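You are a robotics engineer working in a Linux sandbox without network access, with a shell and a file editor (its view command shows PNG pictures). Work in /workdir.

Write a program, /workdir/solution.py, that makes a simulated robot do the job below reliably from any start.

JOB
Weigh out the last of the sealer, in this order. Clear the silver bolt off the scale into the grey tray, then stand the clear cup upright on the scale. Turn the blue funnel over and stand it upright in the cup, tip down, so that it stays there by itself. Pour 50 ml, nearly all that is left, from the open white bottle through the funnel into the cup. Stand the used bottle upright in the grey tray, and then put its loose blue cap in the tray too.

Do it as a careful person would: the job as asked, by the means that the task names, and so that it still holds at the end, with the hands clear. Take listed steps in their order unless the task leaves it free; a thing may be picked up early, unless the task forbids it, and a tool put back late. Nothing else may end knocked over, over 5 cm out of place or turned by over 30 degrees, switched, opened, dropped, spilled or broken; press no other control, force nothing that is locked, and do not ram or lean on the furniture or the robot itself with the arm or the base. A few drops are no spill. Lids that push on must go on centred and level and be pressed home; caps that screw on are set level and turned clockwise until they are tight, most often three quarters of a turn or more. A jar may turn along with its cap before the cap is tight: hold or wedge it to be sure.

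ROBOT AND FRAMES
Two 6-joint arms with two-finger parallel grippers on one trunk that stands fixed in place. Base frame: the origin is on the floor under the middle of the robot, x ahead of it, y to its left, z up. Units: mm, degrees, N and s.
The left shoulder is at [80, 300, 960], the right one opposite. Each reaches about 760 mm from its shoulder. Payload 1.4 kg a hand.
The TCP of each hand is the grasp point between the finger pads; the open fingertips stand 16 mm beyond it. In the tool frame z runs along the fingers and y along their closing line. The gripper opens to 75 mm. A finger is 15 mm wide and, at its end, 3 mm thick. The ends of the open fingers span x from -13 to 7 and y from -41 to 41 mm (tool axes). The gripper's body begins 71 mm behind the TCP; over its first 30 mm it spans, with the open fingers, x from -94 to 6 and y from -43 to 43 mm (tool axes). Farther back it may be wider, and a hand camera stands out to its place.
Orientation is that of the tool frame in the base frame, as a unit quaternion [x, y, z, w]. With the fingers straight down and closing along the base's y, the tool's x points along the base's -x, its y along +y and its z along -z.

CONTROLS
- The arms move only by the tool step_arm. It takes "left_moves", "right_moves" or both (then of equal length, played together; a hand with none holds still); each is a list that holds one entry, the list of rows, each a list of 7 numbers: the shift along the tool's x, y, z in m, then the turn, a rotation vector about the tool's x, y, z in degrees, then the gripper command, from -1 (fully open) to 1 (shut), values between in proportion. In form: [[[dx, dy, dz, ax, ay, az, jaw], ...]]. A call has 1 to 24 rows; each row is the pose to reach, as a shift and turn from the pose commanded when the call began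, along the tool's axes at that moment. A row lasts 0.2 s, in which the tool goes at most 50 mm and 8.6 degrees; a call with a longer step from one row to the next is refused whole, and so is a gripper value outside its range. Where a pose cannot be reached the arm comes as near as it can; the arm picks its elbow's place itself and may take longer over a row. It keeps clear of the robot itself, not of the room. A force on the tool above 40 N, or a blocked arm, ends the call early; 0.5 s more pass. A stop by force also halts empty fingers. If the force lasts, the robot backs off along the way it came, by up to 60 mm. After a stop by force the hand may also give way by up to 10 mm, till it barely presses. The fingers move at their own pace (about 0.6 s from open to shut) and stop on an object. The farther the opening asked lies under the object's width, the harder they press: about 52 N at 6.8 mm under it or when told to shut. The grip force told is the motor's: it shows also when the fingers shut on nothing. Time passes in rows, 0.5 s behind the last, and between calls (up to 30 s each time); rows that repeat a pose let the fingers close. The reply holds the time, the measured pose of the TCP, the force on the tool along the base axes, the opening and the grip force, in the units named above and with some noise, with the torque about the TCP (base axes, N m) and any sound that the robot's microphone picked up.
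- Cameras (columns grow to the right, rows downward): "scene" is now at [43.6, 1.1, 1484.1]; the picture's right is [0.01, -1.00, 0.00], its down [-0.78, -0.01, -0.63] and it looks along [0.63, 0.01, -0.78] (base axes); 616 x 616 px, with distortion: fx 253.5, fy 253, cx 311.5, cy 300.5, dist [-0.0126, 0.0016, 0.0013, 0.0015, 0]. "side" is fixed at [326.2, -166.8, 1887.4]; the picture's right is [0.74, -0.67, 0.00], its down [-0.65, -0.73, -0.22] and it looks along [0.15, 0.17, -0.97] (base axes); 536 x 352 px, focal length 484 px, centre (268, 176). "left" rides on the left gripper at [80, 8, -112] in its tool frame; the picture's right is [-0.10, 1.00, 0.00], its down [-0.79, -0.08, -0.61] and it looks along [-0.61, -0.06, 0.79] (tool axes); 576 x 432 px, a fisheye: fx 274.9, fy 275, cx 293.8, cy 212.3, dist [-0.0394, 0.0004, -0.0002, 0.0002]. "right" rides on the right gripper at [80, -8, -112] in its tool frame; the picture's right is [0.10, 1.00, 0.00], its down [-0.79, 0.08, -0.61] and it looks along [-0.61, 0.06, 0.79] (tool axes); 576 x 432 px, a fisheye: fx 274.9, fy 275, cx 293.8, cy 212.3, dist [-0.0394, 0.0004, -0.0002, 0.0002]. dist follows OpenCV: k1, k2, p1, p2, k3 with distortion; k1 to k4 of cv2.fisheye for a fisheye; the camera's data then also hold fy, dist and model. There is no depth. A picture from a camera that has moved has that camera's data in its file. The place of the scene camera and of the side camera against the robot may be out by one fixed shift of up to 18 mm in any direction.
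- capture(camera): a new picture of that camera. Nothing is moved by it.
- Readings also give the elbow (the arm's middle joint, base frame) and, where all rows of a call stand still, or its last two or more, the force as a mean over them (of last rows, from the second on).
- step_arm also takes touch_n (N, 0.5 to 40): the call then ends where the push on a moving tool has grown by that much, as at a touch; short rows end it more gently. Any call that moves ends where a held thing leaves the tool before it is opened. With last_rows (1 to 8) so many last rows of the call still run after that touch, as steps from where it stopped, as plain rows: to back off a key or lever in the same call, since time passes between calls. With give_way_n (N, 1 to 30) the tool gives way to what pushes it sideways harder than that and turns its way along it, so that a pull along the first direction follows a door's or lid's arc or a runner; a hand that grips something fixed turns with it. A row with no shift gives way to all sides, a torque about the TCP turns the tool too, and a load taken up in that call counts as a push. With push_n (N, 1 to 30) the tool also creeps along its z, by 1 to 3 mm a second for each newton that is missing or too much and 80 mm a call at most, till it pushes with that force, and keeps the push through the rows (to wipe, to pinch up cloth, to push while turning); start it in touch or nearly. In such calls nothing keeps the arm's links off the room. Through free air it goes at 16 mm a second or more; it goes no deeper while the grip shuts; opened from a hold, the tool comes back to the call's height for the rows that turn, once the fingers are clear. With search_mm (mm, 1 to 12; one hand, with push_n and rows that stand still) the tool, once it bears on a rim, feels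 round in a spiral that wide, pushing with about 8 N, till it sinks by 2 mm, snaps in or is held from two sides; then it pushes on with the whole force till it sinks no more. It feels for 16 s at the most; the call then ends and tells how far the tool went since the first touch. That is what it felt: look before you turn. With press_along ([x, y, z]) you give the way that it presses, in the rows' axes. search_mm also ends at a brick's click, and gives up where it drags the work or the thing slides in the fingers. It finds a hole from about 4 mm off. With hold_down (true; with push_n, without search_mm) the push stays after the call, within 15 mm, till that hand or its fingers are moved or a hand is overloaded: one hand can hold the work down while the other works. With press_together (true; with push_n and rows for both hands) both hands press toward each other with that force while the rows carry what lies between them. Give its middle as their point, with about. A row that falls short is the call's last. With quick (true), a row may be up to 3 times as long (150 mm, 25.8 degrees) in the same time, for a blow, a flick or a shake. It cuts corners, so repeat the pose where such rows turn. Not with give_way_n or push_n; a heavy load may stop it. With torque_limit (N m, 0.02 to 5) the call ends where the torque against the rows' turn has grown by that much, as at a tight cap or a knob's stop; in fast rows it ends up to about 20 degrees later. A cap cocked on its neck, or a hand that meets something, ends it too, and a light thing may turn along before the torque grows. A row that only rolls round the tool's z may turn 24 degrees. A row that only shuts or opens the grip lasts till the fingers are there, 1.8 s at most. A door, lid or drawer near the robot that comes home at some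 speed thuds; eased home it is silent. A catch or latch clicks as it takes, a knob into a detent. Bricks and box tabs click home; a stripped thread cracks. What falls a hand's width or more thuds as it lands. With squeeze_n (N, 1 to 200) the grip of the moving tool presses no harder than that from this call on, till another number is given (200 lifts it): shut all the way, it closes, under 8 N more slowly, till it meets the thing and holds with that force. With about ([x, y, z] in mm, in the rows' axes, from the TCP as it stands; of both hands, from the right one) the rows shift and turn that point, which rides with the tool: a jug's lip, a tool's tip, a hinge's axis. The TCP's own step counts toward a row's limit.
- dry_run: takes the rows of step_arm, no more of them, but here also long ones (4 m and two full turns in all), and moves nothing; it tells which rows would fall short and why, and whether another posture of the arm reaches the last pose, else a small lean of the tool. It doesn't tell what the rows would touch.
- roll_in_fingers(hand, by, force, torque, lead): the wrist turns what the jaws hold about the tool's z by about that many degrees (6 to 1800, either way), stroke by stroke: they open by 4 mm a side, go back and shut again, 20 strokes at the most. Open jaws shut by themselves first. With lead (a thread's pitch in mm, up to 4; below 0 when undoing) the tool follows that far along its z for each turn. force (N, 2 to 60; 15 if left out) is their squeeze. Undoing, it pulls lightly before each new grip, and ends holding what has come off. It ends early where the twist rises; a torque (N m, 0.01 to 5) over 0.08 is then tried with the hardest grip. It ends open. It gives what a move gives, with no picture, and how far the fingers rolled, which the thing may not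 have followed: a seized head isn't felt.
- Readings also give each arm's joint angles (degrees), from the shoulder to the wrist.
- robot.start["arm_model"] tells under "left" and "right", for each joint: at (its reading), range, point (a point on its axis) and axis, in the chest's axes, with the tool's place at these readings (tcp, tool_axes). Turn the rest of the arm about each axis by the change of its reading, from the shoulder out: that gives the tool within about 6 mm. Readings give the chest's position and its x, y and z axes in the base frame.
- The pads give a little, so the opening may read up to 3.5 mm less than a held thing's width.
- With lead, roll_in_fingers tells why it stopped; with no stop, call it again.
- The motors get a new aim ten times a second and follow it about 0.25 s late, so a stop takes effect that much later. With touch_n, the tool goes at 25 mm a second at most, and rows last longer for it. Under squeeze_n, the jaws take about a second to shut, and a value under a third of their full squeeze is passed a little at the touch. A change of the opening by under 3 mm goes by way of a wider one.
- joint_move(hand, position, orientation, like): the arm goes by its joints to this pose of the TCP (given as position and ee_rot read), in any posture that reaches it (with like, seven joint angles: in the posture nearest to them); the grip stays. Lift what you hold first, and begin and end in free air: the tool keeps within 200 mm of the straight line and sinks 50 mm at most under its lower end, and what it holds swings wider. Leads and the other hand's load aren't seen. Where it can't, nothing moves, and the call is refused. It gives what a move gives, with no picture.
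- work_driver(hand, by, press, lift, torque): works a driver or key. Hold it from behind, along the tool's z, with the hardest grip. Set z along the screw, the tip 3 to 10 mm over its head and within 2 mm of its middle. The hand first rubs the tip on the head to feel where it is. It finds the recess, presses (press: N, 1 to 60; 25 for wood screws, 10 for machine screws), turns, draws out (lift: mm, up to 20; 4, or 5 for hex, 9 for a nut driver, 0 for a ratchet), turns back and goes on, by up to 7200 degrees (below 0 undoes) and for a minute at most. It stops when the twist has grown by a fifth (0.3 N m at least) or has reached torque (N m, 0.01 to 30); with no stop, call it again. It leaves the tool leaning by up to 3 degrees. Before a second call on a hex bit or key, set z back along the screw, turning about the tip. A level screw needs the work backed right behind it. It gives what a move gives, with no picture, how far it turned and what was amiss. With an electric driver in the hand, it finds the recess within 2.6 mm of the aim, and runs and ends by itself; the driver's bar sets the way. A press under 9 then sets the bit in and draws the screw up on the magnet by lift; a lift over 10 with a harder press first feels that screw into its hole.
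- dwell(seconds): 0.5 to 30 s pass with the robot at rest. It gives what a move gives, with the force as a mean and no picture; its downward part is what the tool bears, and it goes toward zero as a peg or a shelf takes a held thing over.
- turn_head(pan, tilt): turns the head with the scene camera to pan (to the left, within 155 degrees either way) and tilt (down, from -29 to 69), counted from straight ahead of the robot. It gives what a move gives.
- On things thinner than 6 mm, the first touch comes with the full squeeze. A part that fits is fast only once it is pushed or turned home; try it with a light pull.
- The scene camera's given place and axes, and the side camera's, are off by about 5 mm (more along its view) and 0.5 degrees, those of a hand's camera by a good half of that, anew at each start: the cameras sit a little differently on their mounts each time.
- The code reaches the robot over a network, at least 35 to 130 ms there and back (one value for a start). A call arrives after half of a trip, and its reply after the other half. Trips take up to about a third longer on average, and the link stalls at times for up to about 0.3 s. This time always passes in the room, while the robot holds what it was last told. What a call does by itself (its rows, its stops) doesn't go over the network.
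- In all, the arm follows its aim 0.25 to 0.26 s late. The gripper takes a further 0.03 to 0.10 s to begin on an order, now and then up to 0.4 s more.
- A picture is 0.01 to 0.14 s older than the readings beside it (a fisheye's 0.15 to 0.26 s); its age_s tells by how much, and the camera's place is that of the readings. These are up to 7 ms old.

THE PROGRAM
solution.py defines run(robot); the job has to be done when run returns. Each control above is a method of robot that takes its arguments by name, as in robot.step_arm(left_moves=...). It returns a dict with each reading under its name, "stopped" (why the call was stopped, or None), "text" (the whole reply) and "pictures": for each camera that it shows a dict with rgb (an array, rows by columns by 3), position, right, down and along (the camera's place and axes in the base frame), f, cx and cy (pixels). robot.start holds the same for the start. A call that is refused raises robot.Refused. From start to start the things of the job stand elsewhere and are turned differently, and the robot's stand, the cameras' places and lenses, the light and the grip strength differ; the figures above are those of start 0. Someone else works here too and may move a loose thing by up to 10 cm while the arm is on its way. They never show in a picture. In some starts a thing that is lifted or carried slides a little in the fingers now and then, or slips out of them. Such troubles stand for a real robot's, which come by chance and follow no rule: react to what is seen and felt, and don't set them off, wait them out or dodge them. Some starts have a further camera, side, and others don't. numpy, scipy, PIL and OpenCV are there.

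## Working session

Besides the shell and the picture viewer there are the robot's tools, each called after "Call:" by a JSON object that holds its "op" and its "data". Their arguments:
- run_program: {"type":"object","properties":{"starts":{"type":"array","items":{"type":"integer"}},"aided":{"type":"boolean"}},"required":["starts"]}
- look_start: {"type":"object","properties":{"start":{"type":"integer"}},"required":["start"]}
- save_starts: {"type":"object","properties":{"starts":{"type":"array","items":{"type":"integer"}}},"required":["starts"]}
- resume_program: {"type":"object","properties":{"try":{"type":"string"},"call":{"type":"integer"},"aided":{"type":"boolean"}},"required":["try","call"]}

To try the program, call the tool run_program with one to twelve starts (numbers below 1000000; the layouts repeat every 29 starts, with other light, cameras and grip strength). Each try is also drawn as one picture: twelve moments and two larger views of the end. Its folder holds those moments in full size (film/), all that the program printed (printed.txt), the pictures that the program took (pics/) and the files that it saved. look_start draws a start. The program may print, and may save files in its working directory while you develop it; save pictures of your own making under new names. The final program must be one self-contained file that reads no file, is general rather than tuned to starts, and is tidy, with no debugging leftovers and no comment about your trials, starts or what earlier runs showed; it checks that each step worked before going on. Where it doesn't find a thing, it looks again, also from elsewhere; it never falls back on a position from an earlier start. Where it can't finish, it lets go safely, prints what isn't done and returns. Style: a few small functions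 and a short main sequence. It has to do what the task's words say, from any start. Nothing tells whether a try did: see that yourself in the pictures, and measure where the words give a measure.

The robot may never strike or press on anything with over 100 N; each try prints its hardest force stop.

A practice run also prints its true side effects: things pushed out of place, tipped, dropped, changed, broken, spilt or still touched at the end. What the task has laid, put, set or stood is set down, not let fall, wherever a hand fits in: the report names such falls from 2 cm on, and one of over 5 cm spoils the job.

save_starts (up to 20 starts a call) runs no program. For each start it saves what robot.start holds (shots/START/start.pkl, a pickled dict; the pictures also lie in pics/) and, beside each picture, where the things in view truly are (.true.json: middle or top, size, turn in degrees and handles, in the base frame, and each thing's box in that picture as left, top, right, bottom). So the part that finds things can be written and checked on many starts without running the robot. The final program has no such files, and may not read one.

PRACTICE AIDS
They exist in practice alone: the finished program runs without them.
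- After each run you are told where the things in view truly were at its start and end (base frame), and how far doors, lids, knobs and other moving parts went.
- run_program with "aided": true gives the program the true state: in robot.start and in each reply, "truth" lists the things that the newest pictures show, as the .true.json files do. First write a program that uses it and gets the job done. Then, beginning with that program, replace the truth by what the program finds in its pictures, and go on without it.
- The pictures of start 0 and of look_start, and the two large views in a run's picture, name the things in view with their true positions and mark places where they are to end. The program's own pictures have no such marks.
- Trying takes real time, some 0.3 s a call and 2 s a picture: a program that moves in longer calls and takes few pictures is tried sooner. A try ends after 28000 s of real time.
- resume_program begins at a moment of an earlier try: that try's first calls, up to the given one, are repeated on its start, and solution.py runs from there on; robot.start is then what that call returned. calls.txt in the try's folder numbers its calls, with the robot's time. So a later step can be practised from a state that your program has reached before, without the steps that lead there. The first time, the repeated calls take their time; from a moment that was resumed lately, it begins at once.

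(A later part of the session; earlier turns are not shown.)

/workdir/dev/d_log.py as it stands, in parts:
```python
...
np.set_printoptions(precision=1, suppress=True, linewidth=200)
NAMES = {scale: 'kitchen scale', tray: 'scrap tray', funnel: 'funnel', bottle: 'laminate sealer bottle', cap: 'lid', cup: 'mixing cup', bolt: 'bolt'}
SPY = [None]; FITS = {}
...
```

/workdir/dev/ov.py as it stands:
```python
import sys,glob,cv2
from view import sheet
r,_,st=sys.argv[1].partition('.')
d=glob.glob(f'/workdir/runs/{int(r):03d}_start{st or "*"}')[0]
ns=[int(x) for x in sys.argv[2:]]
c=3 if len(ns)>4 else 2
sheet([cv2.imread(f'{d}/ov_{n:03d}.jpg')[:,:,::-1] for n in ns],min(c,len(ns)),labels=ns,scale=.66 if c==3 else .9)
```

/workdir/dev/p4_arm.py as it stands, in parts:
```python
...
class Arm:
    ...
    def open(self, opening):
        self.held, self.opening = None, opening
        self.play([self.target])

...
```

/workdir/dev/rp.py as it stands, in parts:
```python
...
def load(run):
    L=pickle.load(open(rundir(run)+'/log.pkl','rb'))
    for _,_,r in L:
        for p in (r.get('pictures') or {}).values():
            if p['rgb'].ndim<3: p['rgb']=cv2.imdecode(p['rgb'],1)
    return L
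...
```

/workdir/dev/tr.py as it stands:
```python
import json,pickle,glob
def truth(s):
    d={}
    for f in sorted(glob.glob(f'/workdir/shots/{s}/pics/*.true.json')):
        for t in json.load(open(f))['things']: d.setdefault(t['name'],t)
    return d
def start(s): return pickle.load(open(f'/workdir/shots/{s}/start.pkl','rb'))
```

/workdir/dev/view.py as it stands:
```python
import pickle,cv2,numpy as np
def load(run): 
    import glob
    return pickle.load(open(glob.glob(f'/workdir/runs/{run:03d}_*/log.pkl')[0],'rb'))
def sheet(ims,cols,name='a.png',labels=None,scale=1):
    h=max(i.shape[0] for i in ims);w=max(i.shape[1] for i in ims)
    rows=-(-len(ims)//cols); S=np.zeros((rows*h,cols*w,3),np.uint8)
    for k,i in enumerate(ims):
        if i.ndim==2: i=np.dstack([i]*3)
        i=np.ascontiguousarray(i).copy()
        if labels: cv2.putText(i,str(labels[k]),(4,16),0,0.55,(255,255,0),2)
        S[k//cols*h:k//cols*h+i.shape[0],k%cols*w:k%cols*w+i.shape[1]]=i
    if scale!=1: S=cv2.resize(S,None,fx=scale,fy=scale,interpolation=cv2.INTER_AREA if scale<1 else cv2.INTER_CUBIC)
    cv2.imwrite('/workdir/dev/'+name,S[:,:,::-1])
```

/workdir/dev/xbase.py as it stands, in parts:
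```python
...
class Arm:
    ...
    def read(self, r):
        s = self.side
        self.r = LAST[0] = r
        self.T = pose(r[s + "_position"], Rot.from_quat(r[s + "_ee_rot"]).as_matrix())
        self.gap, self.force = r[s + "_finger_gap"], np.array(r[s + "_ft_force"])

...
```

View /workdir/dev/a.png

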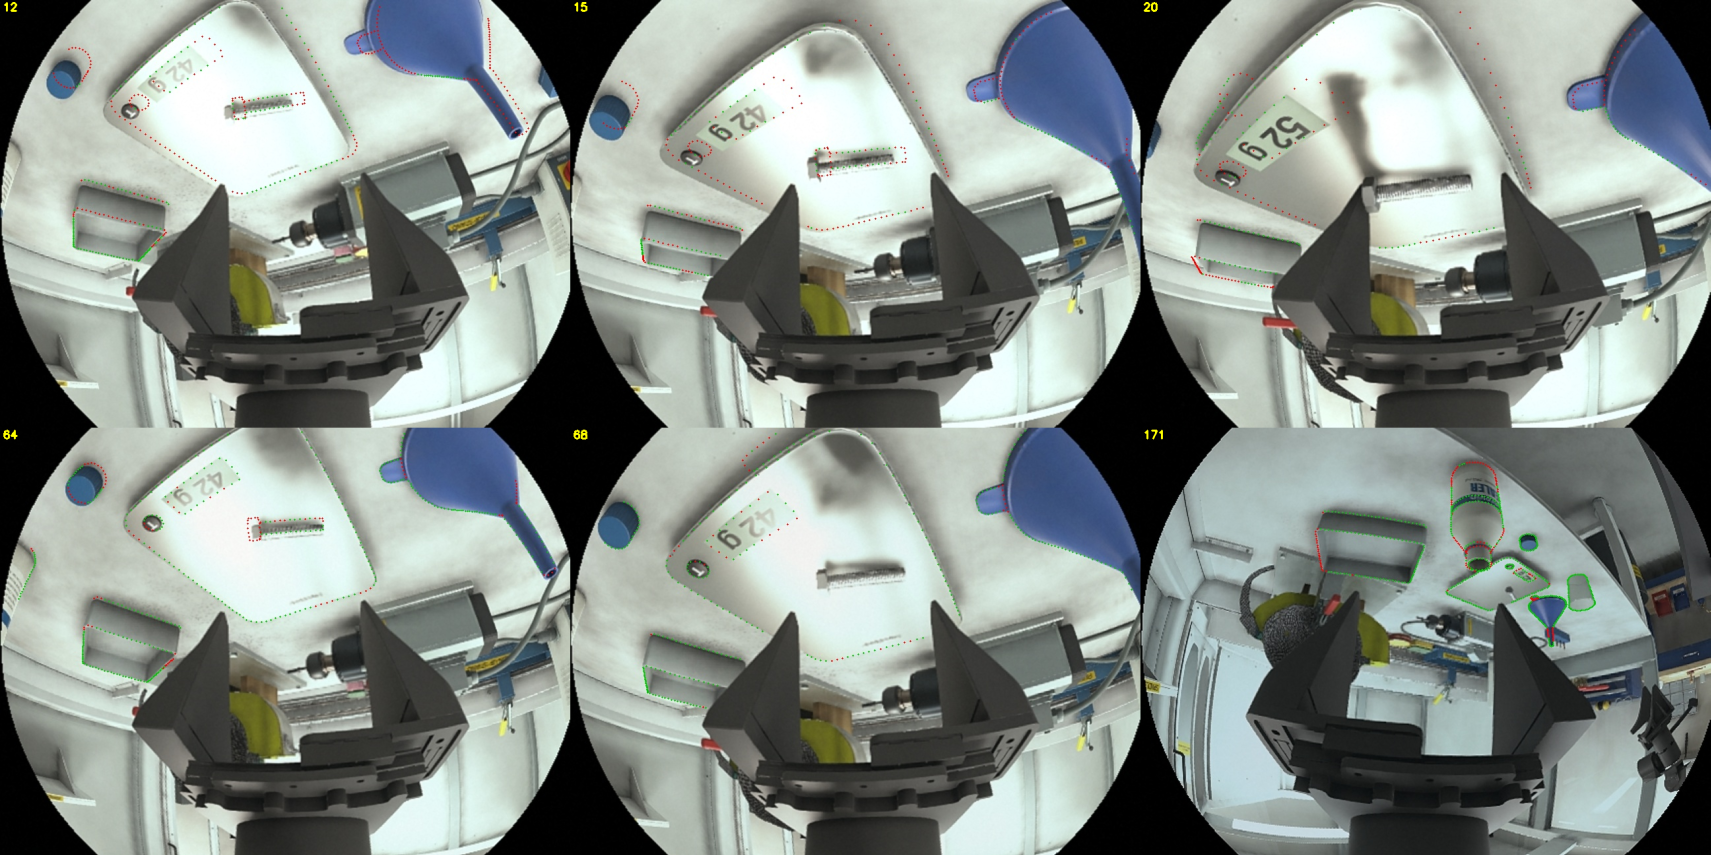

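```bash
cd /workdir/runs; cut -c1-250 009_start1/printed.txt | awk -F'[][]' '$2<330' | head -120
```

```text
[4] search scale 0.91 [566.3  51.5 800. ]
[4] search tray 0.63 [ 582.7 -178.1  800. ]
[4] search funnel 0.82 [548.8 253.3 800. ]
[4] search bottle 0.63 [ 362.2 -229.   800. ]
[4] search cap 0.83 [406.6 -28.7 800. ]
[4] search cup 0.91 [405.7 181.9 800. ]
[8] search bolt 0.62 [521.   78.7 826.5]
[9] == clear_bolt cpu 14
[13] search bolt 0.54 [524.5  19.5 826.5]
[13] look r err [1.6 7.3 2.8] [-0.  -1.9 -2.5] gap 75.1 sca 0.79/0.9 (4 3 -0); tra 0.63/0.7 (5 3 0); fun 0.74/1.0 (5 15 1); cup 0.90/0.5 (4 5 0); bol 0.50/1.0 (-2 1 -1)
[17] search bolt 0.5 [573.1  48.7 826.5]
[17] look r err [0.2 8.6 2.1] [ 0.  -2.  -2.3] gap 75.1 sca 0.77/0.9 (4 3 -0); tra 0.59/0.7 (4 3 0); fun 0.69/1.0 (5 15 1); cup 0.90/0.5 (4 4 0); bol 0.50/0.9 (4 2 -0)
[20] look r err [0.2 8.1 1.8] [-0.1 -1.4 -2.3] gap 75.1 sca 0.75/0.7 (4 3 -0); tra 0.55/0.3 (4 3 0); fun 0.70/1.0 (5 14 1); cup 0.98/0.2 (4 4 0); bol 0.46/1.0 (5 1 -0)
[23] look r err [0.4 7.7 2.2] [-0.  -1.3 -2.5] gap 75.1 sca 0.82/0.9 (4 4 -0); tra 0.59/0.4 (4 3 0); fun 0.71/1.0 (5 15 1); bol 0.37/1.0 (4 1 -0)
[27] look r err [0.3 7.2 1.7] [-0.  -1.5 -2.5] gap 75.1 sca 0.71/0.7 (4 3 -0); tra 0.51/0.3 (5 3 0); fun 0.76/0.9 (5 15 1); bol 0.40/1.0 (4 1 -0)
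[36] look r err [2.2 7.1 4.4] [ 0.2 -1.8 -1.6] gap 57.0 sca 0.81/0.2 (4 3 -0); tra 0.79/0.9 (4 3 0); bol 0.11/0.8 (4 4 1)
[46] search bolt 0.49 [ 515.  -260.3  811. ]
[46] look r err [3.4 5.5 4.9] [-0.2 -2.2 -2.3] gap 70.7 sca 0.83/0.3 (4 4 -0); tra 0.79/1.0 (4 2 0); bol 0.40/0.8 (-62 -31 -2)
[48] == clear_bolt cpu 45
[51] look r err [0.2 1.  2.4] [-2.  -1.7 -1.9] gap 35.9 sca 0.61/0.7 (4 4 -0); tra 0.60/0.9 (5 3 0); fun 0.53/0.1 (5 15 1); bot 0.62/1.0 (3 2 0); cup 0.94/0.1 (4 4 0); bol 0.62/0.6 (-60 -34 -2)
[54] look r err [0.6 3.  1.9] [-2.1 -1.7 -1.7] gap 35.9 sca 0.67/0.4 (4 3 -0); tra 0.67/0.9 (5 3 0); bot 0.54/0.9 (3 2 0); bol 0.46/0.5 (-62 -35 -2)
[61] look r err [1.3 0.6 1.9] [-1.7 -1.3 -2.2] gap 35.9 tra 0.57/0.7 (5 3 0); bot 0.56/0.6 (3 2 0); bol 0.31/0.4 (-63 -35 -2)
[68] Trouble: the right hand missed the bolt
[79] look l err [-0.5  3.5 -2.9] [-5.   1.6  1.8] gap 75.1 sca 0.67/1.0; tra 0.30/0.9 (18 -12 0); fun 0.79/1.0 (5 14 1); bot 0.48/1.0 (4 2 0); cap 0.72/1.0 (5 3 0); cup 0.66/1.0 (4 5 0); bol 0.39/0.7 (-52 -44 -2)
[81] look r err [-5.5 -2.6  6.6] [-1.4 -1.6 -1.9] gap 27.8 sca 0.59/1.0; tra 0.27/1.0 (17 -12 0); fun 0.62/1.0 (6 14 1); bot 0.47/1.0 (4 2 0); cap 0.76/1.0 (5 3 0); cup 0.92/1.0 (4 4 0); bol 0.38/0.9 (-52 -44 -2)
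[81] search tray 0.65 [ 582.1 -156.6  800. ]
[81] == stand_cup cpu 57
[84] look l err [-0.1  7.3 -6.2] [-3.1  2.9  1.4] gap 75.1 sca 0.73/0.9 (4 3 0); tra 0.69/0.7 (6 2 1); fun 0.78/0.9 (6 14 1); bot 0.51/1.0 (4 2 0); cap 0.75/1.0 (5 3 -0); cup 0.81/1.0 (3 4 0); bol 0.05/0.4 (-52 -44 -2)
[87] look l err [ 1.3  7.5 -6.6] [-3.   3.   1.1] gap 75.1 sca 0.66/0.9 (4 3 -0); tra 0.64/0.5 (6 2 1); fun 0.71/0.7 (6 14 1); bot 0.61/1.0 (4 2 0); cap 0.72/1.0 (5 3 -0); cup 0.81/1.0 (3 4 0); bol 0.04/0.5 (-52 -44 -2)
[91] look l err [ 2.2  8.4 -6.7] [-2.9  3.3  1. ] gap 75.1 sca 0.49/0.7 (4 4 0); tra 0.69/0.5 (6 3 1); fun 0.61/0.5 (6 14 1); bot 0.70/0.4 (4 2 0); cap 0.77/1.0 (5 2 -0); cup 0.70/0.8 (3 4 0); bol 0.04/0.4 (-52 -44 -2)
[100] look l err [ 3.3 14.4 -6.8] [-2.3  4.   2.3] gap 61.0 sca 0.78/0.6 (4 5 -0); tra 0.65/1.0 (6 2 1); cup 0.49/0.6 (5 6 2); bol 0.38/0.4 (-52 -44 -2)
[109] look l err [ 3.4 13.8 -7.5] [-2.4  4.2  1.7] gap 74.7 sca 0.75/0.8 (4 5 -0); tra 0.63/0.9 (6 2 1); fun 0.61/0.2 (5 15 1); cap 0.82/0.4 (5 2 -0); cup 0.68/1.0 (7 4 0); bol 0.06/0.3 (-52 -44 -2)
[113] look l err [ 0.4  2.6 -2.1] [-4.6  2.3  1.5] gap 74.7 sca 0.73/1.0; tra 0.77/0.9 (5 2 1); fun 0.79/1.0 (5 15 1); bot 0.48/1.0 (5 2 0); cap 0.77/1.0 (5 2 -0); cup 0.63/1.0 (6 4 0); bol 0.28/0.4 (-53 -44 -2)
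[115] look r err [-3.  -2.6  4.9] [-1.  -0.8 -2. ] gap 27.8 sca 0.64/0.9; tra 0.75/1.0 (6 2 1); fun 0.66/1.0 (5 15 1); bot 0.53/1.0 (5 3 0); cap 0.81/1.0 (5 3 -0); cup 0.83/1.0 (6 4 0); bol 0.21/0.7 (-53 -44 -2)
[115] search bolt 0.58 [ 508.4 -239.8  811. ]
[115] == stand_funnel cpu 73
[118] look l err [ 1.6  7.4 -7.1] [-3.8  2.6  0.8] gap 44.8 sca 0.72/0.6 (4 4 -0); tra 0.77/0.5 (6 2 0); fun 0.75/0.6 (4 15 1); cup 0.58/1.0 (6 3 0)
[121] look l err [ 2.   7.2 -8.5] [-3.8  2.4  0.5] gap 44.8 sca 0.73/0.7 (5 5 -0); tra 0.56/0.4 (6 2 1); fun 0.72/0.9 (3 14 1); cup 0.23/1.0 (6 4 0)
[125] look l err [ 2.7  7.4 -9.2] [-3.7  2.6  0.9] gap 44.8 sca 0.70/0.5 (5 5 -0); tra 0.41/0.3 (6 2 1); fun 0.67/0.8 (3 14 1); cup 0.06/1.0 (6 4 0)
[135] look l err [-5.6  2.7 -1.9] [-1.8  0.7  2.2] gap 16.3 sca 0.80/0.4 (4 5 -0); fun 0.57/0.7 (-12 2 -11) t77/79; cap 0.15/0.5 (5 3 -0); cup 0.81/0.3 (6 4 0)
[138] look r err [-2.9  2.6  8.2] [ 1.8 -0.3 -0.8] gap 35.5 sca 0.78/1.0 (4 4 -0); tra 0.80/0.9 (6 2 1); fun 0.62/0.7 (-7 7 -2) t79/79; cup 0.66/1.0 (6 4 0); bol 0.19/0.3 (-58 -20 -2)
[142] look r err [-2.3  5.2  7.3] [ 1.3 -0.4 -0.8] gap 35.5 sca 0.84/0.9 (5 4 -0); tra 0.78/1.0 (6 2 1); fun 0.59/0.7 (-7 7 -2) t79/79; cup 0.68/1.0 (6 4 0); bol 0.50/0.7 (-59 -20 -2)
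[153] look r err [-1.6  5.   6.7] [ 1.3 -0.4 -1. ] gap 7.4 sca 0.85/0.9 (5 4 -0); tra 0.80/0.8 (7 2 1); fun 0.65/0.8 (-7 6 -2) t79/80; cup 0.77/0.8 (6 4 0)
[154] == seat_funnel cpu 77
[157] look r err [ 1.3 -0.   1.1] [ 1.4 -0.5 -1.5] gap 7.0 sca 0.81/0.7 (5 4 -0); fun 0.65/0.8 (10 -9 2) t169/168; cup 0.48/0.7 (6 3 0)
[161] look r err [0.9 1.9 0.2] [ 1.2 -0.2 -1.7] gap 7.0 sca 0.77/0.7 (5 4 -0); fun 0.65/0.8 (11 -9 1) t173/171; cap 0.81/0.4 (5 2 -0); cup 0.39/0.6 (5 3 0)
[168] look r err [1.5 2.1 0.4] [ 0.7 -0.1 -2.5] gap 7.0 sca 0.61/0.7 (5 5 -0); fun 0.64/0.8 (11 -9 1) t173/172; cap 0.81/0.5 (4 2 -0); cup 0.69/0.8 (7 2 0)
[178] look r err [2.4 1.4 1.6] [ 0.5 -0.1 -2.7] gap 22.2 sca 0.69/0.7 (5 4 -0); fun 0.34/0.9 (14 -7 2) t173/171; cap 0.81/1.0 (4 2 -0); cup 0.77/0.8 (7 1 0)
[178] search funnel 0.07 [551.6  -8.  818. ]
[182] look l err [ 0.6  0.9 -0.6] [-4.5  2.1  1.8] gap 45.1 sca 0.69/1.0 (5 4 -0); tra 0.75/0.9 (6 2 1); fun 0.31/0.8 (14 -7 2) t173/171; bot 0.51/1.0 (5 3 0); cap 0.74/1.0 (4 2 -0); cup 0.71/0.8 (7 1 0); bol 0.54/0.7 (-59 -20 -2)
[184] look r err [-0.9 -1.3  2.3] [-0.8 -0.9 -2.1] gap 22.2 sca 0.57/0.8 (5 4 -0); tra 0.75/1.0 (6 2 1); fun 0.33/0.9 (14 -7 2) t173/171; bot 0.55/1.0 (5 2 0); cap 0.75/1.0 (5 2 -0); cup 0.69/0.8 (6 2 0); bol 0.48/0.9 (-59 -20 -2)
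[184] == clear_bolt cpu 80
[188] search bolt 0.45 [ 566.2 -153.3  811. ]
[188] look r err [3.8 5.1 1. ] [-0.5 -3.   0.3] gap 36.3 tra 0.26/0.6 (7 2 1); bot 0.68/1.0 (3 2 0); bol 0.54/1.0 (-4 10 -2)
[191] look r err [0.7 0.2 1.1] [ 1.9 -3.6 -2.9] gap 75.1 sca 0.51/0.4 (5 5 -0); tra 0.36/1.0 (7 1 0); fun 0.06/0.5 (15 -4 -0) t170/171; cup 0.36/0.6 (6 2 0); bol 0.42/1.0 (-1 10 -2)
[195] search bolt 0.51 [ 552.8 -224.9  811. ]
[195] look r err [4.2 0.1 1.1] [ 0.7 -3.7 -2. ] gap 75.1 sca 0.52/0.3 (5 4 -0); tra 0.57/0.8 (6 2 1); fun 0.10/0.2 (15 -4 -0) t170/171; cup 0.33/0.6 (6 2 0); bol 0.51/1.0 (-2 -6 -2)
[198] look r err [1.6 2.3 4.2] [-2. -2. -2.] gap 35.9 sca 0.40/0.1 (5 4 -0); tra 0.60/0.7 (7 2 0); fun 0.07/0.1 (15 -4 -0) t170/171; bot 0.73/0.4 (3 2 0); cap 0.77/1.0 (5 2 -0); cup 0.87/0.2 (6 2 0); bol 0.44/1.0 (-2 -5 -2)
[201] look r err [1.9 2.1 2.7] [-2.3 -1.1 -2.2] gap 35.9 tra 0.69/0.7 (6 2 0); bot 0.68/0.2 (4 2 0); cap 0.75/1.0 (5 2 0); cup 0.47/0.2 (6 2 0); bol 0.42/1.0 (-2 -7 -2)
[205] look r err [3.  0.2 2. ] [-2.5 -1.  -2.2] gap 35.9 tra 0.71/0.5 (5 1 0); bot 0.76/0.1 (4 2 0); cap 0.78/1.0 (5 2 0); bol 0.27/0.8 (-2 -7 -2)
[213] look r err [3.7 3.8 3.7] [-0.4 -2.5 -1. ] gap 8.5 tra 0.64/0.5 (7 -0 0); bot 0.75/0.2 (4 2 0); bol 0.14/0.5 (-2 14 -1)
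[216] look r err [2.  0.  2.2] [-1.3 -2.4 -2.5] gap 8.5 sca 0.61/0.4 (5 4 -0); tra 0.78/0.8 (7 -1 0); bot 0.88/0.1 (4 2 0); cap 0.76/1.0 (5 2 0); bol 0.17/0.5 (1 -9 -0)
[219] look r err [4.2 5.8 4.7] [-0.9 -2.4 -1.4] gap 8.5 tra 0.61/0.6 (8 -2 0); bot 0.69/0.2 (4 2 0); bol 0.14/0.5 (-1 12 0)
[222] look r err [ 3.1 -1.5  3.3] [-1.7 -1.5 -2.4] gap 8.5 sca 0.60/0.6 (5 4 -0); tra 0.70/0.7 (8 1 0); cap 0.78/1.0 (5 2 0); cup 0.93/0.2 (7 2 0); bol 0.15/0.5 (-1 -10 1)
[233] search bolt 0.61 [ 596.8 -257.2  811. ]
[233] look r err [2.5 4.  3.5] [-2.2 -1.4 -1.8] gap 22.6 sca 0.70/0.6 (5 4 -0); tra 0.63/0.8 (9 0 0); bot 0.78/0.2 (4 2 0); cap 0.77/1.0 (4 2 0); bol 0.54/0.5 (8 -82 -2)
[235] == pour cpu 119
[238] look r err [0.1 1.1 0.1] [-0.3  0.  -1.7] gap 75.1 sca 0.57/0.5 (5 4 -0); tra 0.77/0.6 (8 0 0); fun 0.36/0.7 (15 -4 -0) t170/171; bot 0.55/0.7 (4 2 0); cap 0.75/1.0 (5 2 0); cup 0.60/0.2 (7 2 0); bol 0.60/0.5 (8 -82 -2)
[241] look r err [2.6 1.8 1.2] [-0.3  0.1 -1.8] gap 75.1 sca 0.61/0.4 (5 4 -0); tra 0.52/0.6 (9 0 0); fun 0.11/0.2 (15 -4 -0) t170/171; bot 0.48/1.0 (3 1 0); cap 0.69/1.0 (5 2 0); bol 0.78/0.5 (8 -82 -2)
[244] look r err [2.5 0.7 3.5] [ 0.5 -0.2 -2.1] gap 75.1 sca 0.38/0.3 (5 4 -0); tra 0.45/0.6 (8 1 0); bot 0.55/0.5 (4 1 0); cap 0.48/1.0 (5 2 0); bol 0.74/0.5 (8 -83 -2)
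[250] look r err [2.1 1.2 0.9] [ 0.3 -0.2 -2.1] gap 64.8 sca 0.44/0.2 (5 4 -0); tra 0.53/0.6 (9 0 1); bot 0.56/0.4 (5 2 -1) t2/2; cap 0.73/1.0 (4 2 0); bol 0.73/0.5 (8 -83 -2)
[250] pour 70.0 55
[253] look r err [0.8 3.4 2.3] [ 1.7 -1.7 -1.8] gap 64.8 sca 0.89/0.8 (5 4 -0); tra 0.59/0.3 (9 0 1); fun 0.63/0.5 (12 -3 -0) t170/171; bot 0.51/0.4 (6 1 -0) t63/64; cup 0.76/0.7 (6 4 0)
[256] look r err [0.6 4.  5.1] [ 1.4 -2.3 -0.9] gap 64.8 sca 0.85/0.7 (5 4 -0); tra 0.73/0.6 (8 0 1); bot 0.64/0.4 (7 3 2) t86/86; cup 0.73/0.2 (6 4 0)
[256] read 2 0.882 42 0.877 1.0
[259] look l err [ 4.2  2.7 -1.5] [-2.6  3.6  2.1] gap 45.1 sca 0.64/0.7 (5 4 -0); tra 0.56/0.4 (8 0 0); fun 0.01/0.3 (12 -3 -0) t170/171; cap 0.47/1.0 (5 2 0); cup 0.11/0.4 (6 4 0)
[259] read 42 0.814 2 0.796 0.9980392156862745
[262] look l err [ 3.1  7.5 -1.2] [-3.1  3.5  1.8] gap 45.1 sca 0.52/0.9 (4 4 -0); tra 0.62/0.6 (9 1 0); fun 0.12/0.2 (12 -3 -0) t170/171; cap 0.61/1.0 (6 2 0); cup 0.73/0.3 (6 4 0); bol 0.30/0.6 (8 -83 -2)
[262] read 47 0.573 7 0.566 1.0
[265] look l err [4.7 1.9 0.9] [-3.1  4.3  1.9] gap 45.1 sca 0.60/0.8 (4 4 -0); tra 0.52/0.4 (9 1 0); fun 0.23/0.7 (12 -3 -0) t170/171; cap 0.63/1.0 (6 2 0); cup 0.07/0.5 (6 4 0); bol 0.17/0.2 (8 -83 -2)
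[265] read 42 0.806 2 0.778 1.0
[269] look r err [0.1 4.5 5.4] [ 1.3 -2.3 -0.9] gap 64.8 sca 0.83/0.7 (5 4 -0); tra 0.73/0.6 (8 1 0); bot 0.63/0.4 (7 4 1) t89/89; cup 0.20/0.1 (6 4 0)
[269] read 2 0.888 42 0.885 1.0
[272] look l err [4.8 1.4 0.6] [-3.2  4.2  2. ] gap 45.1 sca 0.57/0.8 (5 5 -0); tra 0.52/0.4 (8 1 0); fun 0.21/0.6 (12 -4 -0) t170/171; cap 0.61/1.0 (6 2 0); cup 0.09/0.5 (6 4 0); bol 0.34/0.1 (8 -83 -2)
[272] read 42 0.783 2 0.759 1.0
[276] look r err [0.5 5.  4.6] [ 1.4 -2.4 -1. ] gap 64.8 sca 0.86/0.6 (5 4 -0); tra 0.72/0.6 (8 1 0); bot 0.63/0.4 (7 4 1) t92/92; bol 0.25/0.2 (8 -83 -2)
[276] read 42 0.898 2 0.892 1.0
[279] look l err [4.9 1.2 0.4] [-3.2  4.1  2.1] gap 45.1 sca 0.62/0.8 (5 5 -0); tra 0.54/0.4 (8 1 0); fun 0.25/0.6 (12 -4 -0) t170/171; cap 0.63/1.0 (6 2 0); cup 0.09/0.5 (6 4 0); bol 0.31/0.1 (8 -83 -2)
[279] read 42 0.788 2 0.761 1.0
[283] look r err [0.3 5.4 4.1] [ 1.4 -2.4 -0.9] gap 64.8 sca 0.82/0.6 (5 5 -0); tra 0.64/0.8 (7 1 0); bot 0.64/0.4 (7 4 1) t95/95; bol 0.24/0.3 (8 -83 -2)
[283] read 44 0.865 4 0.854 1.0
[287] look r err [0.3 5.6 3.7] [ 1.3 -2.4 -0.9] gap 64.8 sca 0.83/0.6 (5 5 -0); tra 0.62/0.8 (7 1 0); bot 0.71/0.4 (5 5 3) t96/99; bol 0.21/0.3 (8 -83 -2)
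[287] read 63 0.91 3 0.889 1.0
[291] look r err [-0.2  5.9  3.6] [ 1.4 -2.4 -0.7] gap 64.8 sca 0.83/0.6 (5 4 -0); tra 0.63/0.8 (7 1 0); bot 0.69/0.4 (4 5 3) t99/101; bol 0.19/0.3 (8 -83 -2)
[291] read 80 0.915 0 0.896 0.9981617647058824
[294] look l err [4.6 0.9 0.4] [-3.1  4.   2. ] gap 45.1 sca 0.63/0.8 (5 5 -0); tra 0.53/0.4 (7 1 0); fun 0.09/0.6 (15 -0 -0) t170/169; cap 0.68/1.0 (6 2 0); cup 0.20/0.5 (5 4 0)
[294] read 1 0.773 81 0.769 1.0
[297] look l err [ 4.8  5.1 -0.4] [-2.4  3.8  2. ] gap 45.1 sca 0.64/0.7 (5 5 -0); tra 0.49/0.4 (8 1 0); fun 0.01/0.3 (15 -0 -0) t170/169; cap 0.65/1.0 (7 1 0); cup 0.23/0.4 (5 3 0)
[297] read 82 0.776 2 0.752 0.9567401960784314
[300] look l err [ 4.1  7.5 -0.8] [-3.   3.8  1.7] gap 45.1 sca 0.52/0.9 (4 5 -0); tra 0.63/0.6 (8 2 0); fun 0.01/0.2 (15 -0 -0) t170/169; cap 0.72/1.0 (7 1 0); cup 0.72/0.3 (5 4 0); bol 0.36/0.6 (8 -83 -2)
[300] read 82 0.648 62 0.633 1.0
[301] Trouble: the scale's display is not legible
[312] look l err [6.2 2.4 1.6] [-4.7  3.1  1.4] gap 70.3 sca 0.66/1.0 (4 5 -0); tra 0.72/0.9 (8 2 0); fun 0.10/0.8 (11 1 1) t170/163; bot 0.46/0.3 (10 3 2) t68/68; cap 0.70/1.0 (7 1 0); cup 0.77/0.7 (6 4 0); bol 0.35/0.7 (8 -83 -2)
[314] look r err [1.  7.5 4.7] [ 0.7 -1.9 -1.2] gap 64.4 sca 0.83/0.7 (5 4 -0); tra 0.74/0.4 (7 1 0); fun 0.06/0.5 (11 1 1) t170/163; bot 0.56/0.4 (7 4 2) t68/68; cup 0.69/0.7 (5 5 0)
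[314] == pour cpu 137
[316] look r err [1.2 7.7 4.3] [ 0.7 -1.8 -1.1] gap 64.4 sca 0.86/0.7 (5 4 -0); tra 0.74/0.4 (7 1 0); fun 0.54/0.4 (10 -5 1) t164/163; bot 0.62/0.4 (4 3 5) t65/68; cup 0.88/0.5 (5 5 0)
[316] pour 80.0 55
[319] look r err [0.6 8.1 3.1] [ 0.7 -1.9 -1. ] gap 64.4 sca 0.87/0.6 (5 4 -0); tra 0.60/0.4 (7 1 0); bot 0.67/0.4 (4 1 5) t65/69; cap 0.77/0.8 (6 1 0); cup 0.98/0.4 (5 5 0)
[324] look r err [1.4 6.7 1.7] [ 0.7 -2.2 -1. ] gap 64.4 sca 0.87/0.5 (5 4 -0); tra 0.71/0.6 (7 1 0); bot 0.59/0.4 (5 4 2) t86/90; cap 0.77/0.6 (6 1 0); bol 0.24/0.2 (8 -83 -2)
[324] read 83 0.839 3 0.826 0.8995098039215687
[327] look l err [ 5.4  3.1 -1.1] [-2.5  3.7  1.9] gap 70.3 sca 0.63/0.6 (5 4 -0); tra 0.39/0.2 (7 1 0); fun 0.08/0.3 (10 -5 1) t164/163; cap 0.63/1.0 (7 1 0); cup 0.11/0.8 (6 6 0)
[327] read 104 0.339 54 0.33 0.0
```

```bash
cd /workdir/runs; cut -c1-250 009_start7/printed.txt | awk -F'[][]' '$2<345' | grep -v "^\[2[3-9].\] look\|^\[3..\] look" | head -110
```

```text
[4] search scale 0.82 [565.6  93.  800. ]
[4] search tray 0.52 [ 624.9 -212.5  800. ]
[4] search funnel 0.73 [542.5 289.3 800. ]
[4] search bottle 0.46 [500.1 -69.2 800. ]
[4] search cap 0.8 [408.6  13.9 800. ]
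[4] search cup 0.89 [404.3 219.2 800. ]
[8] search bolt 0.48 [547.8 139.9 826.5]
[9] == clear_bolt cpu 14
[13] search bolt 0.57 [544.6 140.3 826.5]
[13] look l err [ 0.8  3.4 -4.1] [1.7 1.  1.1] gap 35.9 sca 0.75/0.8 (1 -0 -0); tra 0.52/0.6 (-11 -4 1); fun 0.69/0.6 (2 11 1); bot 0.56/1.0 (2 -1 0); bol 0.58/1.0 (-4 2 -1)
[16] look l err [ 1.5  3.6 -4. ] [1.9 1.4 1.2] gap 35.9 sca 0.68/0.8 (1 -0 -0); tra 0.58/0.6 (-11 -4 1); fun 0.69/0.5 (2 11 1); bot 0.50/0.8 (2 -1 0); bol 0.56/1.0 (-4 2 -1)
[21] search bolt 0.48 [576.5 186.2 808.5]
[21] look l err [ 1.5  3.5 -4.3] [1.9 1.3 1.2] gap 35.9 sca 0.71/0.8 (1 -0 -0); tra 0.60/0.6 (-11 -4 1); fun 0.59/0.4 (2 11 1); bot 0.56/0.3 (2 -1 0); bol 0.51/0.6 (90 135 -18)
[24] look l err [ 0.5  0.4 -5.1] [1.5 1.4 0.3] gap 35.9 sca 0.69/0.5 (1 -0 -0); tra 0.56/0.5 (-11 -4 1); fun 0.71/0.8 (2 11 1); bol 0.44/0.6 (90 136 -18)
[27] look l err [ 0.6  0.2 -4.3] [1.5 1.4 0.4] gap 35.9 sca 0.74/0.5 (1 -0 -0); tra 0.70/0.4 (-10 -5 1); fun 0.61/0.8 (2 11 1); bol 0.44/0.6 (89 135 -18)
[34] look l err [ 1.1 -1.5 -3.3] [1.4 1.1 0.2] gap 36.1 sca 0.75/0.4 (1 0 -0); tra 0.68/0.3 (-10 -5 1); fun 0.55/0.5 (2 11 1); bol 0.26/0.6 (88 136 -19)
[41] Trouble: the left hand missed the bolt
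[52] look l err [-3.7 -0.2 -4.2] [0.9 2.1 0.9] gap 25.0 sca 0.71/1.0 (1 0 -0); tra 0.46/0.6 (-10 -5 1); fun 0.79/1.0 (2 11 1); bot 0.56/1.0 (2 -1 0); cap 0.75/1.0 (2 -0 0); cup 0.74/1.0 (0 0 0); bol 0.47/0.9 (88 136 -19)
[54] look r err [ 2.9 -1.5  2.1] [ 0.8 -0.4  1.4] gap 74.9 sca 0.72/0.8 (1 -0 -0); tra 0.51/1.0 (-10 -4 1); fun 0.67/1.0 (2 11 1); bot 0.53/0.7 (2 -1 0); cap 0.81/1.0 (2 -0 0); cup 0.93/1.0 (0 1 0); bol 0.61/0.2 (88 136 -19)
[54] == clear_bolt cpu 31
[57] look l err [ 2.   2.8 -4.6] [1.4 1.3 0.8] gap 35.9 sca 0.74/0.4 (0 -0 -0); tra 0.63/0.4 (-10 -4 1); fun 0.73/0.8 (2 10 1); bol 0.37/0.6 (90 136 -18)
[60] look l err [ 1.9  2.6 -4.7] [1.6 1.3 0.7] gap 35.9 sca 0.72/0.5 (0 -0 -0); tra 0.72/0.4 (-10 -5 1); fun 0.61/0.9 (2 11 1); bol 0.35/0.6 (90 136 -18)
[68] search bolt 0.6 [480.2  71.9 826.5]
[68] look l err [ 1.2 -2.1 -4.4] [1.2 1.3 0.1] gap 36.1 sca 0.69/0.4 (0 0 -0); tra 0.65/0.4 (-10 -5 1); fun 0.52/0.5 (3 11 1)
[72] search bolt 0.5 [517.6  10.5 808.5]
[72] look l err [ 2.3  4.8 -3.5] [2.6 1.8 0.1] gap 35.9 sca 0.78/0.8 (1 0 -0); tra 0.60/0.6 (-10 -5 1); bot 0.51/0.5 (1 -1 0); cap 0.78/1.0 (1 -0 0); cup 0.38/0.3 (1 0 0); bol 0.59/0.5 (32 -41 -19)
[75] look l err [ 2.1  4.8 -5.6] [2.7 1.7 0.3] gap 74.9 sca 0.84/0.6 (1 -0 -0); tra 0.54/0.8 (-9 -5 1); bot 0.50/0.6 (1 -1 0); cap 0.77/1.0 (1 -0 0); bol 0.24/0.3 (30 -39 -19)
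[78] look l err [ 2.6  3.9 -5.9] [3.1 1.8 0. ] gap 74.9 sca 0.73/0.7 (1 -0 -0); tra 0.48/0.5 (-9 -5 1); bot 0.46/0.3 (1 -0 0); cap 0.77/1.0 (0 -0 0); bol 0.08/0.2 (32 -40 -19)
[85] look l err [ 3.7  3.5 -5.8] [2.6 1.5 0. ] gap 74.9 sca 0.64/0.5 (1 0 -0); tra 0.47/0.5 (-9 -5 1); bot 0.44/0.1 (1 -0 0); cap 0.75/0.9 (-0 -0 0)
[92] Trouble: the left hand missed the bolt
[101] == clear_bolt cpu 53
[105] search bolt 0.55 [632.3 -99.2 808.5]
[105] look r err [ 0.8 -2.6 -4.5] [-0.7  1.   0.8] gap 35.9 sca 0.40/0.8 (2 -7 -0); tra 0.58/0.5 (-9 -4 1); fun 0.69/0.4 (3 10 1); bot 0.52/1.0 (1 -1 0); bol 0.58/0.9 (150 -160 -19)
[108] look r err [ 0.6 -3.6 -3. ] [-0.1  0.9  1. ] gap 35.9 sca 0.62/0.3 (2 -7 -0); tra 0.75/0.4 (-9 -5 1); bot 0.58/0.2 (1 -1 0); bol 0.52/0.4 (149 -160 -19)
[111] look r err [ 0.1 -5.9 -1.7] [-0.3  0.6  0.7] gap 35.9 sca 0.73/0.3 (2 -7 -0); tra 0.61/0.5 (-8 -4 1); bot 0.59/0.2 (1 -1 0); bol 0.55/0.5 (149 -162 -19)
[116] look r err [ 0.3 -6.3 -2.2] [-0.4  0.3  0.6] gap 35.9 sca 0.80/0.3 (2 -7 -0); tra 0.63/0.4 (-8 -5 1)
[123] Trouble: the right hand missed the bolt
[132] == clear_bolt cpu 68
[135] look r err [ 1.2 -5.3 -1.6] [-0.7  0.3  1. ] gap 35.6 sca 0.71/0.3 (2 -7 -0); tra 0.26/0.5 (-8 4 1); bot 0.53/0.2 (1 -1 0); bol 0.29/0.5 (149 -164 -19)
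[138] look r err [ 1.5 -5.4 -2. ] [-0.4  0.5  0.8] gap 35.6 sca 0.77/0.3 (2 -6 -0); tra 0.35/0.5 (-9 4 1); bot 0.57/0.2 (1 -1 0); bol 0.35/0.5 (149 -164 -19)
[142] look r err [ 0.8 -5.1 -2.3] [-0.4  0.4  1.2] gap 35.6 sca 0.78/0.3 (2 -6 -0); tra 0.49/0.4 (-8 4 1)
[149] Trouble: the right hand missed the bolt
[158] == stand_cup cpu 72
[161] look l err [-0.2  3.2 -5.1] [1.5 0.9 1.2] gap 74.9 sca 0.36/0.9 (1 -6 -0); tra 0.23/0.6 (-5 15 1); fun 0.79/0.8 (3 10 1); bot 0.54/1.0 (1 -1 0); cap 0.73/1.0 (0 -0 0); cup 0.76/1.0 (0 -0 0); bol 0.25/0.8 (149 -164 -18)
[164] look l err [ 0.5  0.6 -5.5] [1.5 0.8 1. ] gap 74.9 sca 0.45/0.9 (1 -5 -0); tra 0.25/0.4 (-5 15 1); fun 0.62/0.7 (3 10 1); bot 0.59/0.8 (1 -1 0); cap 0.71/1.0 (1 -0 0); cup 0.74/1.0 (0 -1 0); bol 0.36/0.6 (149 -164 -18)
[168] look l err [ 1.4 -0.5 -4.8] [1.6 1.2 1.1] gap 74.9 sca 0.36/0.7 (1 -4 -0); tra 0.28/0.3 (-5 15 1); fun 0.46/0.6 (4 9 1); bot 0.61/1.0 (1 -1 0); cap 0.71/1.0 (1 -0 0); cup 0.63/0.8 (1 -1 0); bol 0.37/0.2 (149 -164 -18)
[179] look l err [ 0.8 -1.  -4.5] [2.7 0.9 1.6] gap 60.6 sca 0.67/0.5 (1 -3 -0); tra 0.28/0.6 (-6 15 1); bot 0.51/1.0 (1 -1 0); cup 0.56/0.6 (-0 -3 2) t6/0; bol 0.22/0.8 (149 -164 -18)
[188] look l err [ 0.6  0.  -3.8] [2.7 0.9 1.3] gap 74.6 sca 0.76/0.7 (1 -2 -0); tra 0.41/0.3 (-6 15 1); fun 0.76/0.2 (4 10 1); bot 0.57/1.0 (1 -2 0); cap 0.74/0.5 (1 -1 0); cup 0.81/1.0 (2 -3 -0); bol 0.17/0.4 (149 -164 -18)
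[190] == stand_funnel cpu 76
[193] look l err [-0.  -1.8 -4.3] [1.  1.9 1.8] gap 45.5 sca 0.73/0.4 (1 -2 -0); tra 0.26/0.5 (-6 15 1); fun 0.74/0.5 (3 9 1); cup 0.77/1.0 (2 -3 0); bol 0.57/0.9 (149 -164 -18)
[196] look l err [ 1.1 -1.4 -6.7] [0.6 1.9 1.7] gap 45.5 sca 0.67/0.6 (1 -2 -0); tra 0.25/0.5 (-6 15 1); fun 0.71/0.8 (2 8 1); cup 0.44/1.0 (2 -2 -0); bol 0.49/0.9 (149 -164 -18)
[200] look l err [ 1.7 -2.  -7.5] [0.6 2.  1.8] gap 45.5 sca 0.71/0.5 (1 -2 -0); tra 0.13/0.4 (-6 15 1); fun 0.64/0.8 (2 8 1); cup 0.15/1.0 (2 -2 -0); bol 0.30/0.9 (149 -164 -18)
[209] look l err [ 3.7 -2.1 -6.8] [1.7 1.4 1.8] gap 16.6 sca 0.92/0.6 (1 -2 -0); fun 0.59/0.7 (-7 2 -6) t77/77; cap 0.75/1.0 (0 -1 0); cup 0.93/0.6 (2 -2 -0)
[212] look r err [-0.5 -3.2 -5. ] [-1.8 -0.9  0.8] gap 36.1 sca 0.78/0.7 (1 -2 -0); tra 0.26/0.6 (-6 15 1); fun 0.61/0.8 (-4 2 -8) t77/77; bot 0.58/1.0 (1 -3 0); cup 0.77/0.6 (2 -2 -0)
[216] look r err [-0.4 -3.3 -4.3] [-1.7 -0.8  0.7] gap 36.1 sca 0.80/0.8 (1 -2 -0); tra 0.28/0.5 (-6 15 1); fun 0.63/0.8 (-4 2 -6) t77/77; bot 0.57/0.8 (1 -3 0); cup 0.84/0.6 (2 -1 -0)
[224] look r err [-0.7 -2.7 -4.4] [-1.8 -0.6  1. ] gap 6.2 sca 0.81/0.6 (2 -2 -0); tra 0.25/0.4 (-6 15 1); fun 0.65/0.7 (-6 0 -6) t79/79; bot 0.56/0.7 (0 -3 0); cup 0.90/0.6 (2 -1 -0); bol 0.13/0.2 (149 -164 -18)
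[225] == seat_funnel cpu 79
[229] look r err [ 3.5 -2.9 -3. ] [-1.   0.2  1.5] gap 6.2 sca 0.86/0.7 (1 -2 -0); fun 0.63/0.7 (7 -11 3) t173/173; cup 0.82/0.6 (3 -0 -0)
[246] == pour cpu 82
[262] pour 80.00000000000001 65
[272] read 84 0.861 34 0.83 1.0
[276] read 84 0.856 34 0.824 1.0
[280] read 84 0.845 34 0.815 0.9886029411764706
[283] read 4 0.51 44 0.508 0.5240196078431373
[286] read 40 0.408 92 0.384 1.0
[289] read 87 0.773 7 0.762 1.0
[293] read 101 0.888 121 0.797 0.8957107843137255
[296] read 105 0.853 106 0.818 1.0
[300] read 118 0.883 113 0.87 0.711764705882353
[303] read 118 0.823 113 0.817 1.0
[307] read 127 0.887 122 0.792 0.6194852941176471
[310] read 127 0.841 122 0.82 1.0
[314] read 129 0.888 120 0.849 0.6682598039215686
[317] read 129 0.841 123 0.822 1.0
[321] read 103 0.815 123 0.815 0.7167892156862745
[324] read 123 0.802 122 0.78 1.0
[328] read 105 0.823 125 0.823 0.7046568627450981
[331] read 125 0.806 105 0.78 1.0
[335] read 106 0.805 126 0.805 0.7818627450980392
[338] read 126 0.775 106 0.767 1.0
[342] read 107 0.794 127 0.782 0.81875
```

```bash
cd /workdir/dev; cat > q.py <<'E'
exec(open('rp.py').read())
print=builtins.print
for run in ('9.1','9.7'):
    L=load(run); last={}
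    for i,(n,k,r) in enumerate(L):
        for t in r.get('truth') or []:
            if t['name'] in ('funnel','mixing cup','scrap tray','kitchen scale'):
                v=(*t['centre'],t['tilt'],t['yaw'])
                if t['name'] in last and abs(np.subtract(v,last[t['name']])).max()>1 and i<420: print(run,i,n,t['name'],v)
                last[t['name']]=v
    if run=='9.1': print([t for t in L[256][2]['truth'] if t['name'] in ('funnel','laminate sealer bottle','bolt')]); print(L[255][2].keys()); print({k:v for k,v in L[256][2]['pictures']['right'].items() if k!='rgb'})
E
python3 q.py; python3 ov.py 9.7 272 283 293 307 310 342
```

```text
9.1 66 step_arm scrap tray (589.0, -172.0, 822.0, 0, -94.0)
9.1 67 step_arm scrap tray (582.0, -158.0, 823.0, 0, -88.0)
9.1 74 step_arm scrap tray (588.0, -155.0, 822.0, 0, -87.0)
9.1 75 step_arm scrap tray (576.0, -159.0, 822.0, 0, -91.0)
9.1 97 step_arm mixing cup (405.0, 180.0, 859.0, 1, -90.0)
9.1 98 step_arm mixing cup (575.0, 43.0, 916.0, 0, -98.0)
9.1 101 step_arm mixing cup (574.0, 38.0, 914.0, 0, -99.0)
9.1 102 step_arm mixing cup (574.0, 38.0, 868.0, 1, -100.0)
9.1 103 step_arm mixing cup (572.0, 38.0, 861.0, 0, -100.0)
9.1 104 step_arm mixing cup (573.0, 37.0, 853.0, 1, -100.0)
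9.1 132 step_arm funnel (543.0, 240.0, 879.0, 2, -90.0)
9.1 133 step_arm funnel (485.0, 109.0, 1008.0, 79, -23.0)
9.1 155 step_arm funnel (577.0, 54.0, 972.0, 168, 119.0)
9.1 158 step_arm funnel (561.0, 57.0, 964.0, 172, 125.0)
9.1 159 step_arm funnel (562.0, 57.0, 958.0, 171, 126.0)
9.1 162 step_arm mixing cup (574.0, 40.0, 853.0, 0, -99.0)
9.1 162 step_arm funnel (567.0, 56.0, 883.0, 171, 126.0)
9.1 165 step_arm funnel (564.0, 54.0, 884.0, 172, 126.0)
9.1 169 step_arm funnel (562.0, 55.0, 884.0, 172, 126.0)
9.1 171 step_arm funnel (566.0, 57.0, 889.0, 172, 126.0)
9.1 172 step_arm funnel (568.0, 58.0, 891.0, 172, 126.0)
9.1 173 step_arm funnel (568.0, 58.0, 888.0, 172, 127.0)
9.1 174 step_arm funnel (568.0, 58.0, 884.0, 172, 127.0)
9.1 175 step_arm funnel (565.0, 56.0, 883.0, 171, 131.0)
9.1 288 step_arm funnel (562.0, 52.0, 883.0, 169, 130.0)
9.1 301 step_arm funnel (566.0, 51.0, 882.0, 163, 126.0)
[{'name': 'bolt', 'centre': [560.0, -173.0, 813.0], 'size': [58.0, 20.0, 17.0], 'yaw': -122.0, 'tilt': 0, 'foot_top_z': [804.0, 821.0]}, {'name': 'funnel', 'centre': [565.0, 56.0, 883.0], 'size': [135.0, 115.0, 125.0], 'yaw': 131.0, 'tilt': 171, 'foot_top_z': [809.0, 958.0]}, {'name': 'laminate sealer bottle', 'centre': [583.0, -35.0, 994.0], 'size': [66.0, 66.0, 168.0], 'yaw': 10.0, 'tilt': 86, 'foot_top_z': [943.0, 1046.0]}]
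dict_keys(['stopped', 'text', 'clock', 'left_position', 'left_ee_rot', 'left_ft_force', 'left_mean force', 'left_ft_torque', 'left_finger_gap', 'left_gripper_force', 'left_joint angles', 'left_elbow', 'right_position', 'right_ee_rot', 'right_ft_force', 'right_mean force', 'right_ft_torque', 'right_finger_gap', 'right_gripper_force', 'right_joint angles', 'right_elbow', 'chest position', 'chest axes', 'head pan, tilt', 'truth', 'pictures'])
{'position': array([ 494.6,  -99.6, 1070.7]), 'right': array([-0.6, -0.2, -0.8]), 'down': array([-0.5,  0.9,  0.1]), 'along': array([ 0.7,  0.4, -0.6]), 'f': 274.9, 'cx': 293.8, 'cy': 212.3, 'fy': 275.0, 'dist': array([-0.,  0., -0.,  0.]), 'model': 'fisheye', 'age_s': 0.193}
9.7 96 step_arm kitchen scale (568.0, 108.0, 809.0, 0, -93.0)
9.7 119 step_arm scrap tray (645.0, -196.0, 822.0, 0, 89.0)
9.7 122 step_arm scrap tray (651.0, -200.0, 823.0, 1, 95.0)
9.7 130 step_arm scrap tray (643.0, -206.0, 822.0, 0, 99.0)
9.7 148 step_arm scrap tray (645.0, -203.0, 822.0, 0, 99.0)
9.7 155 step_arm scrap tray (646.0, -212.0, 822.0, 0, 99.0)
9.7 156 step_arm scrap tray (640.0, -217.0, 822.0, 0, 102.0)
9.7 176 step_arm mixing cup (407.0, 231.0, 860.0, 0, -90.0)
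9.7 177 step_arm mixing cup (572.0, 98.0, 915.0, 0, -100.0)
9.7 180 step_arm mixing cup (572.0, 97.0, 914.0, 6, -104.0)
9.7 181 step_arm mixing cup (573.0, 97.0, 868.0, 6, -104.0)
9.7 182 step_arm mixing cup (572.0, 96.0, 862.0, 6, -105.0)
9.7 183 step_arm mixing cup (574.0, 95.0, 855.0, 5, -105.0)
9.7 184 step_arm mixing cup (572.0, 96.0, 853.0, 0, -105.0)
9.7 206 step_arm funnel (546.0, 289.0, 881.0, 1, -90.0)
9.7 207 step_arm funnel (486.0, 109.0, 993.0, 77, -26.0)
9.7 226 step_arm funnel (519.0, 63.0, 986.0, 170, 117.0)
9.7 227 step_arm funnel (563.0, 108.0, 970.0, 173, 119.0)
9.7 230 step_arm funnel (564.0, 111.0, 962.0, 173, 119.0)
9.7 231 step_arm funnel (565.0, 113.0, 959.0, 173, 119.0)
9.7 234 step_arm mixing cup (573.0, 98.0, 853.0, 1, -105.0)
9.7 234 step_arm funnel (571.0, 116.0, 884.0, 172, 118.0)
9.7 235 step_arm funnel (566.0, 112.0, 884.0, 172, 119.0)
9.7 242 step_arm funnel (565.0, 108.0, 883.0, 166, 112.0)
9.7 365 step_arm scrap tray (642.0, -231.0, 822.0, 0, 101.0)
9.7 387 step_arm scrap tray (641.0, -238.0, 822.0, 0, 100.0)
9.7 394 step_arm scrap tray (641.0, -243.0, 822.0, 0, 100.0)
9.7 401 step_arm scrap tray (641.0, -250.0, 822.0, 0, 100.0)
9.7 408 step_arm scrap tray (641.0, -258.0, 822.0, 0, 101.0)
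9.7 415 step_arm scrap tray (640.0, -264.0, 822.0, 0, 102.0)
```

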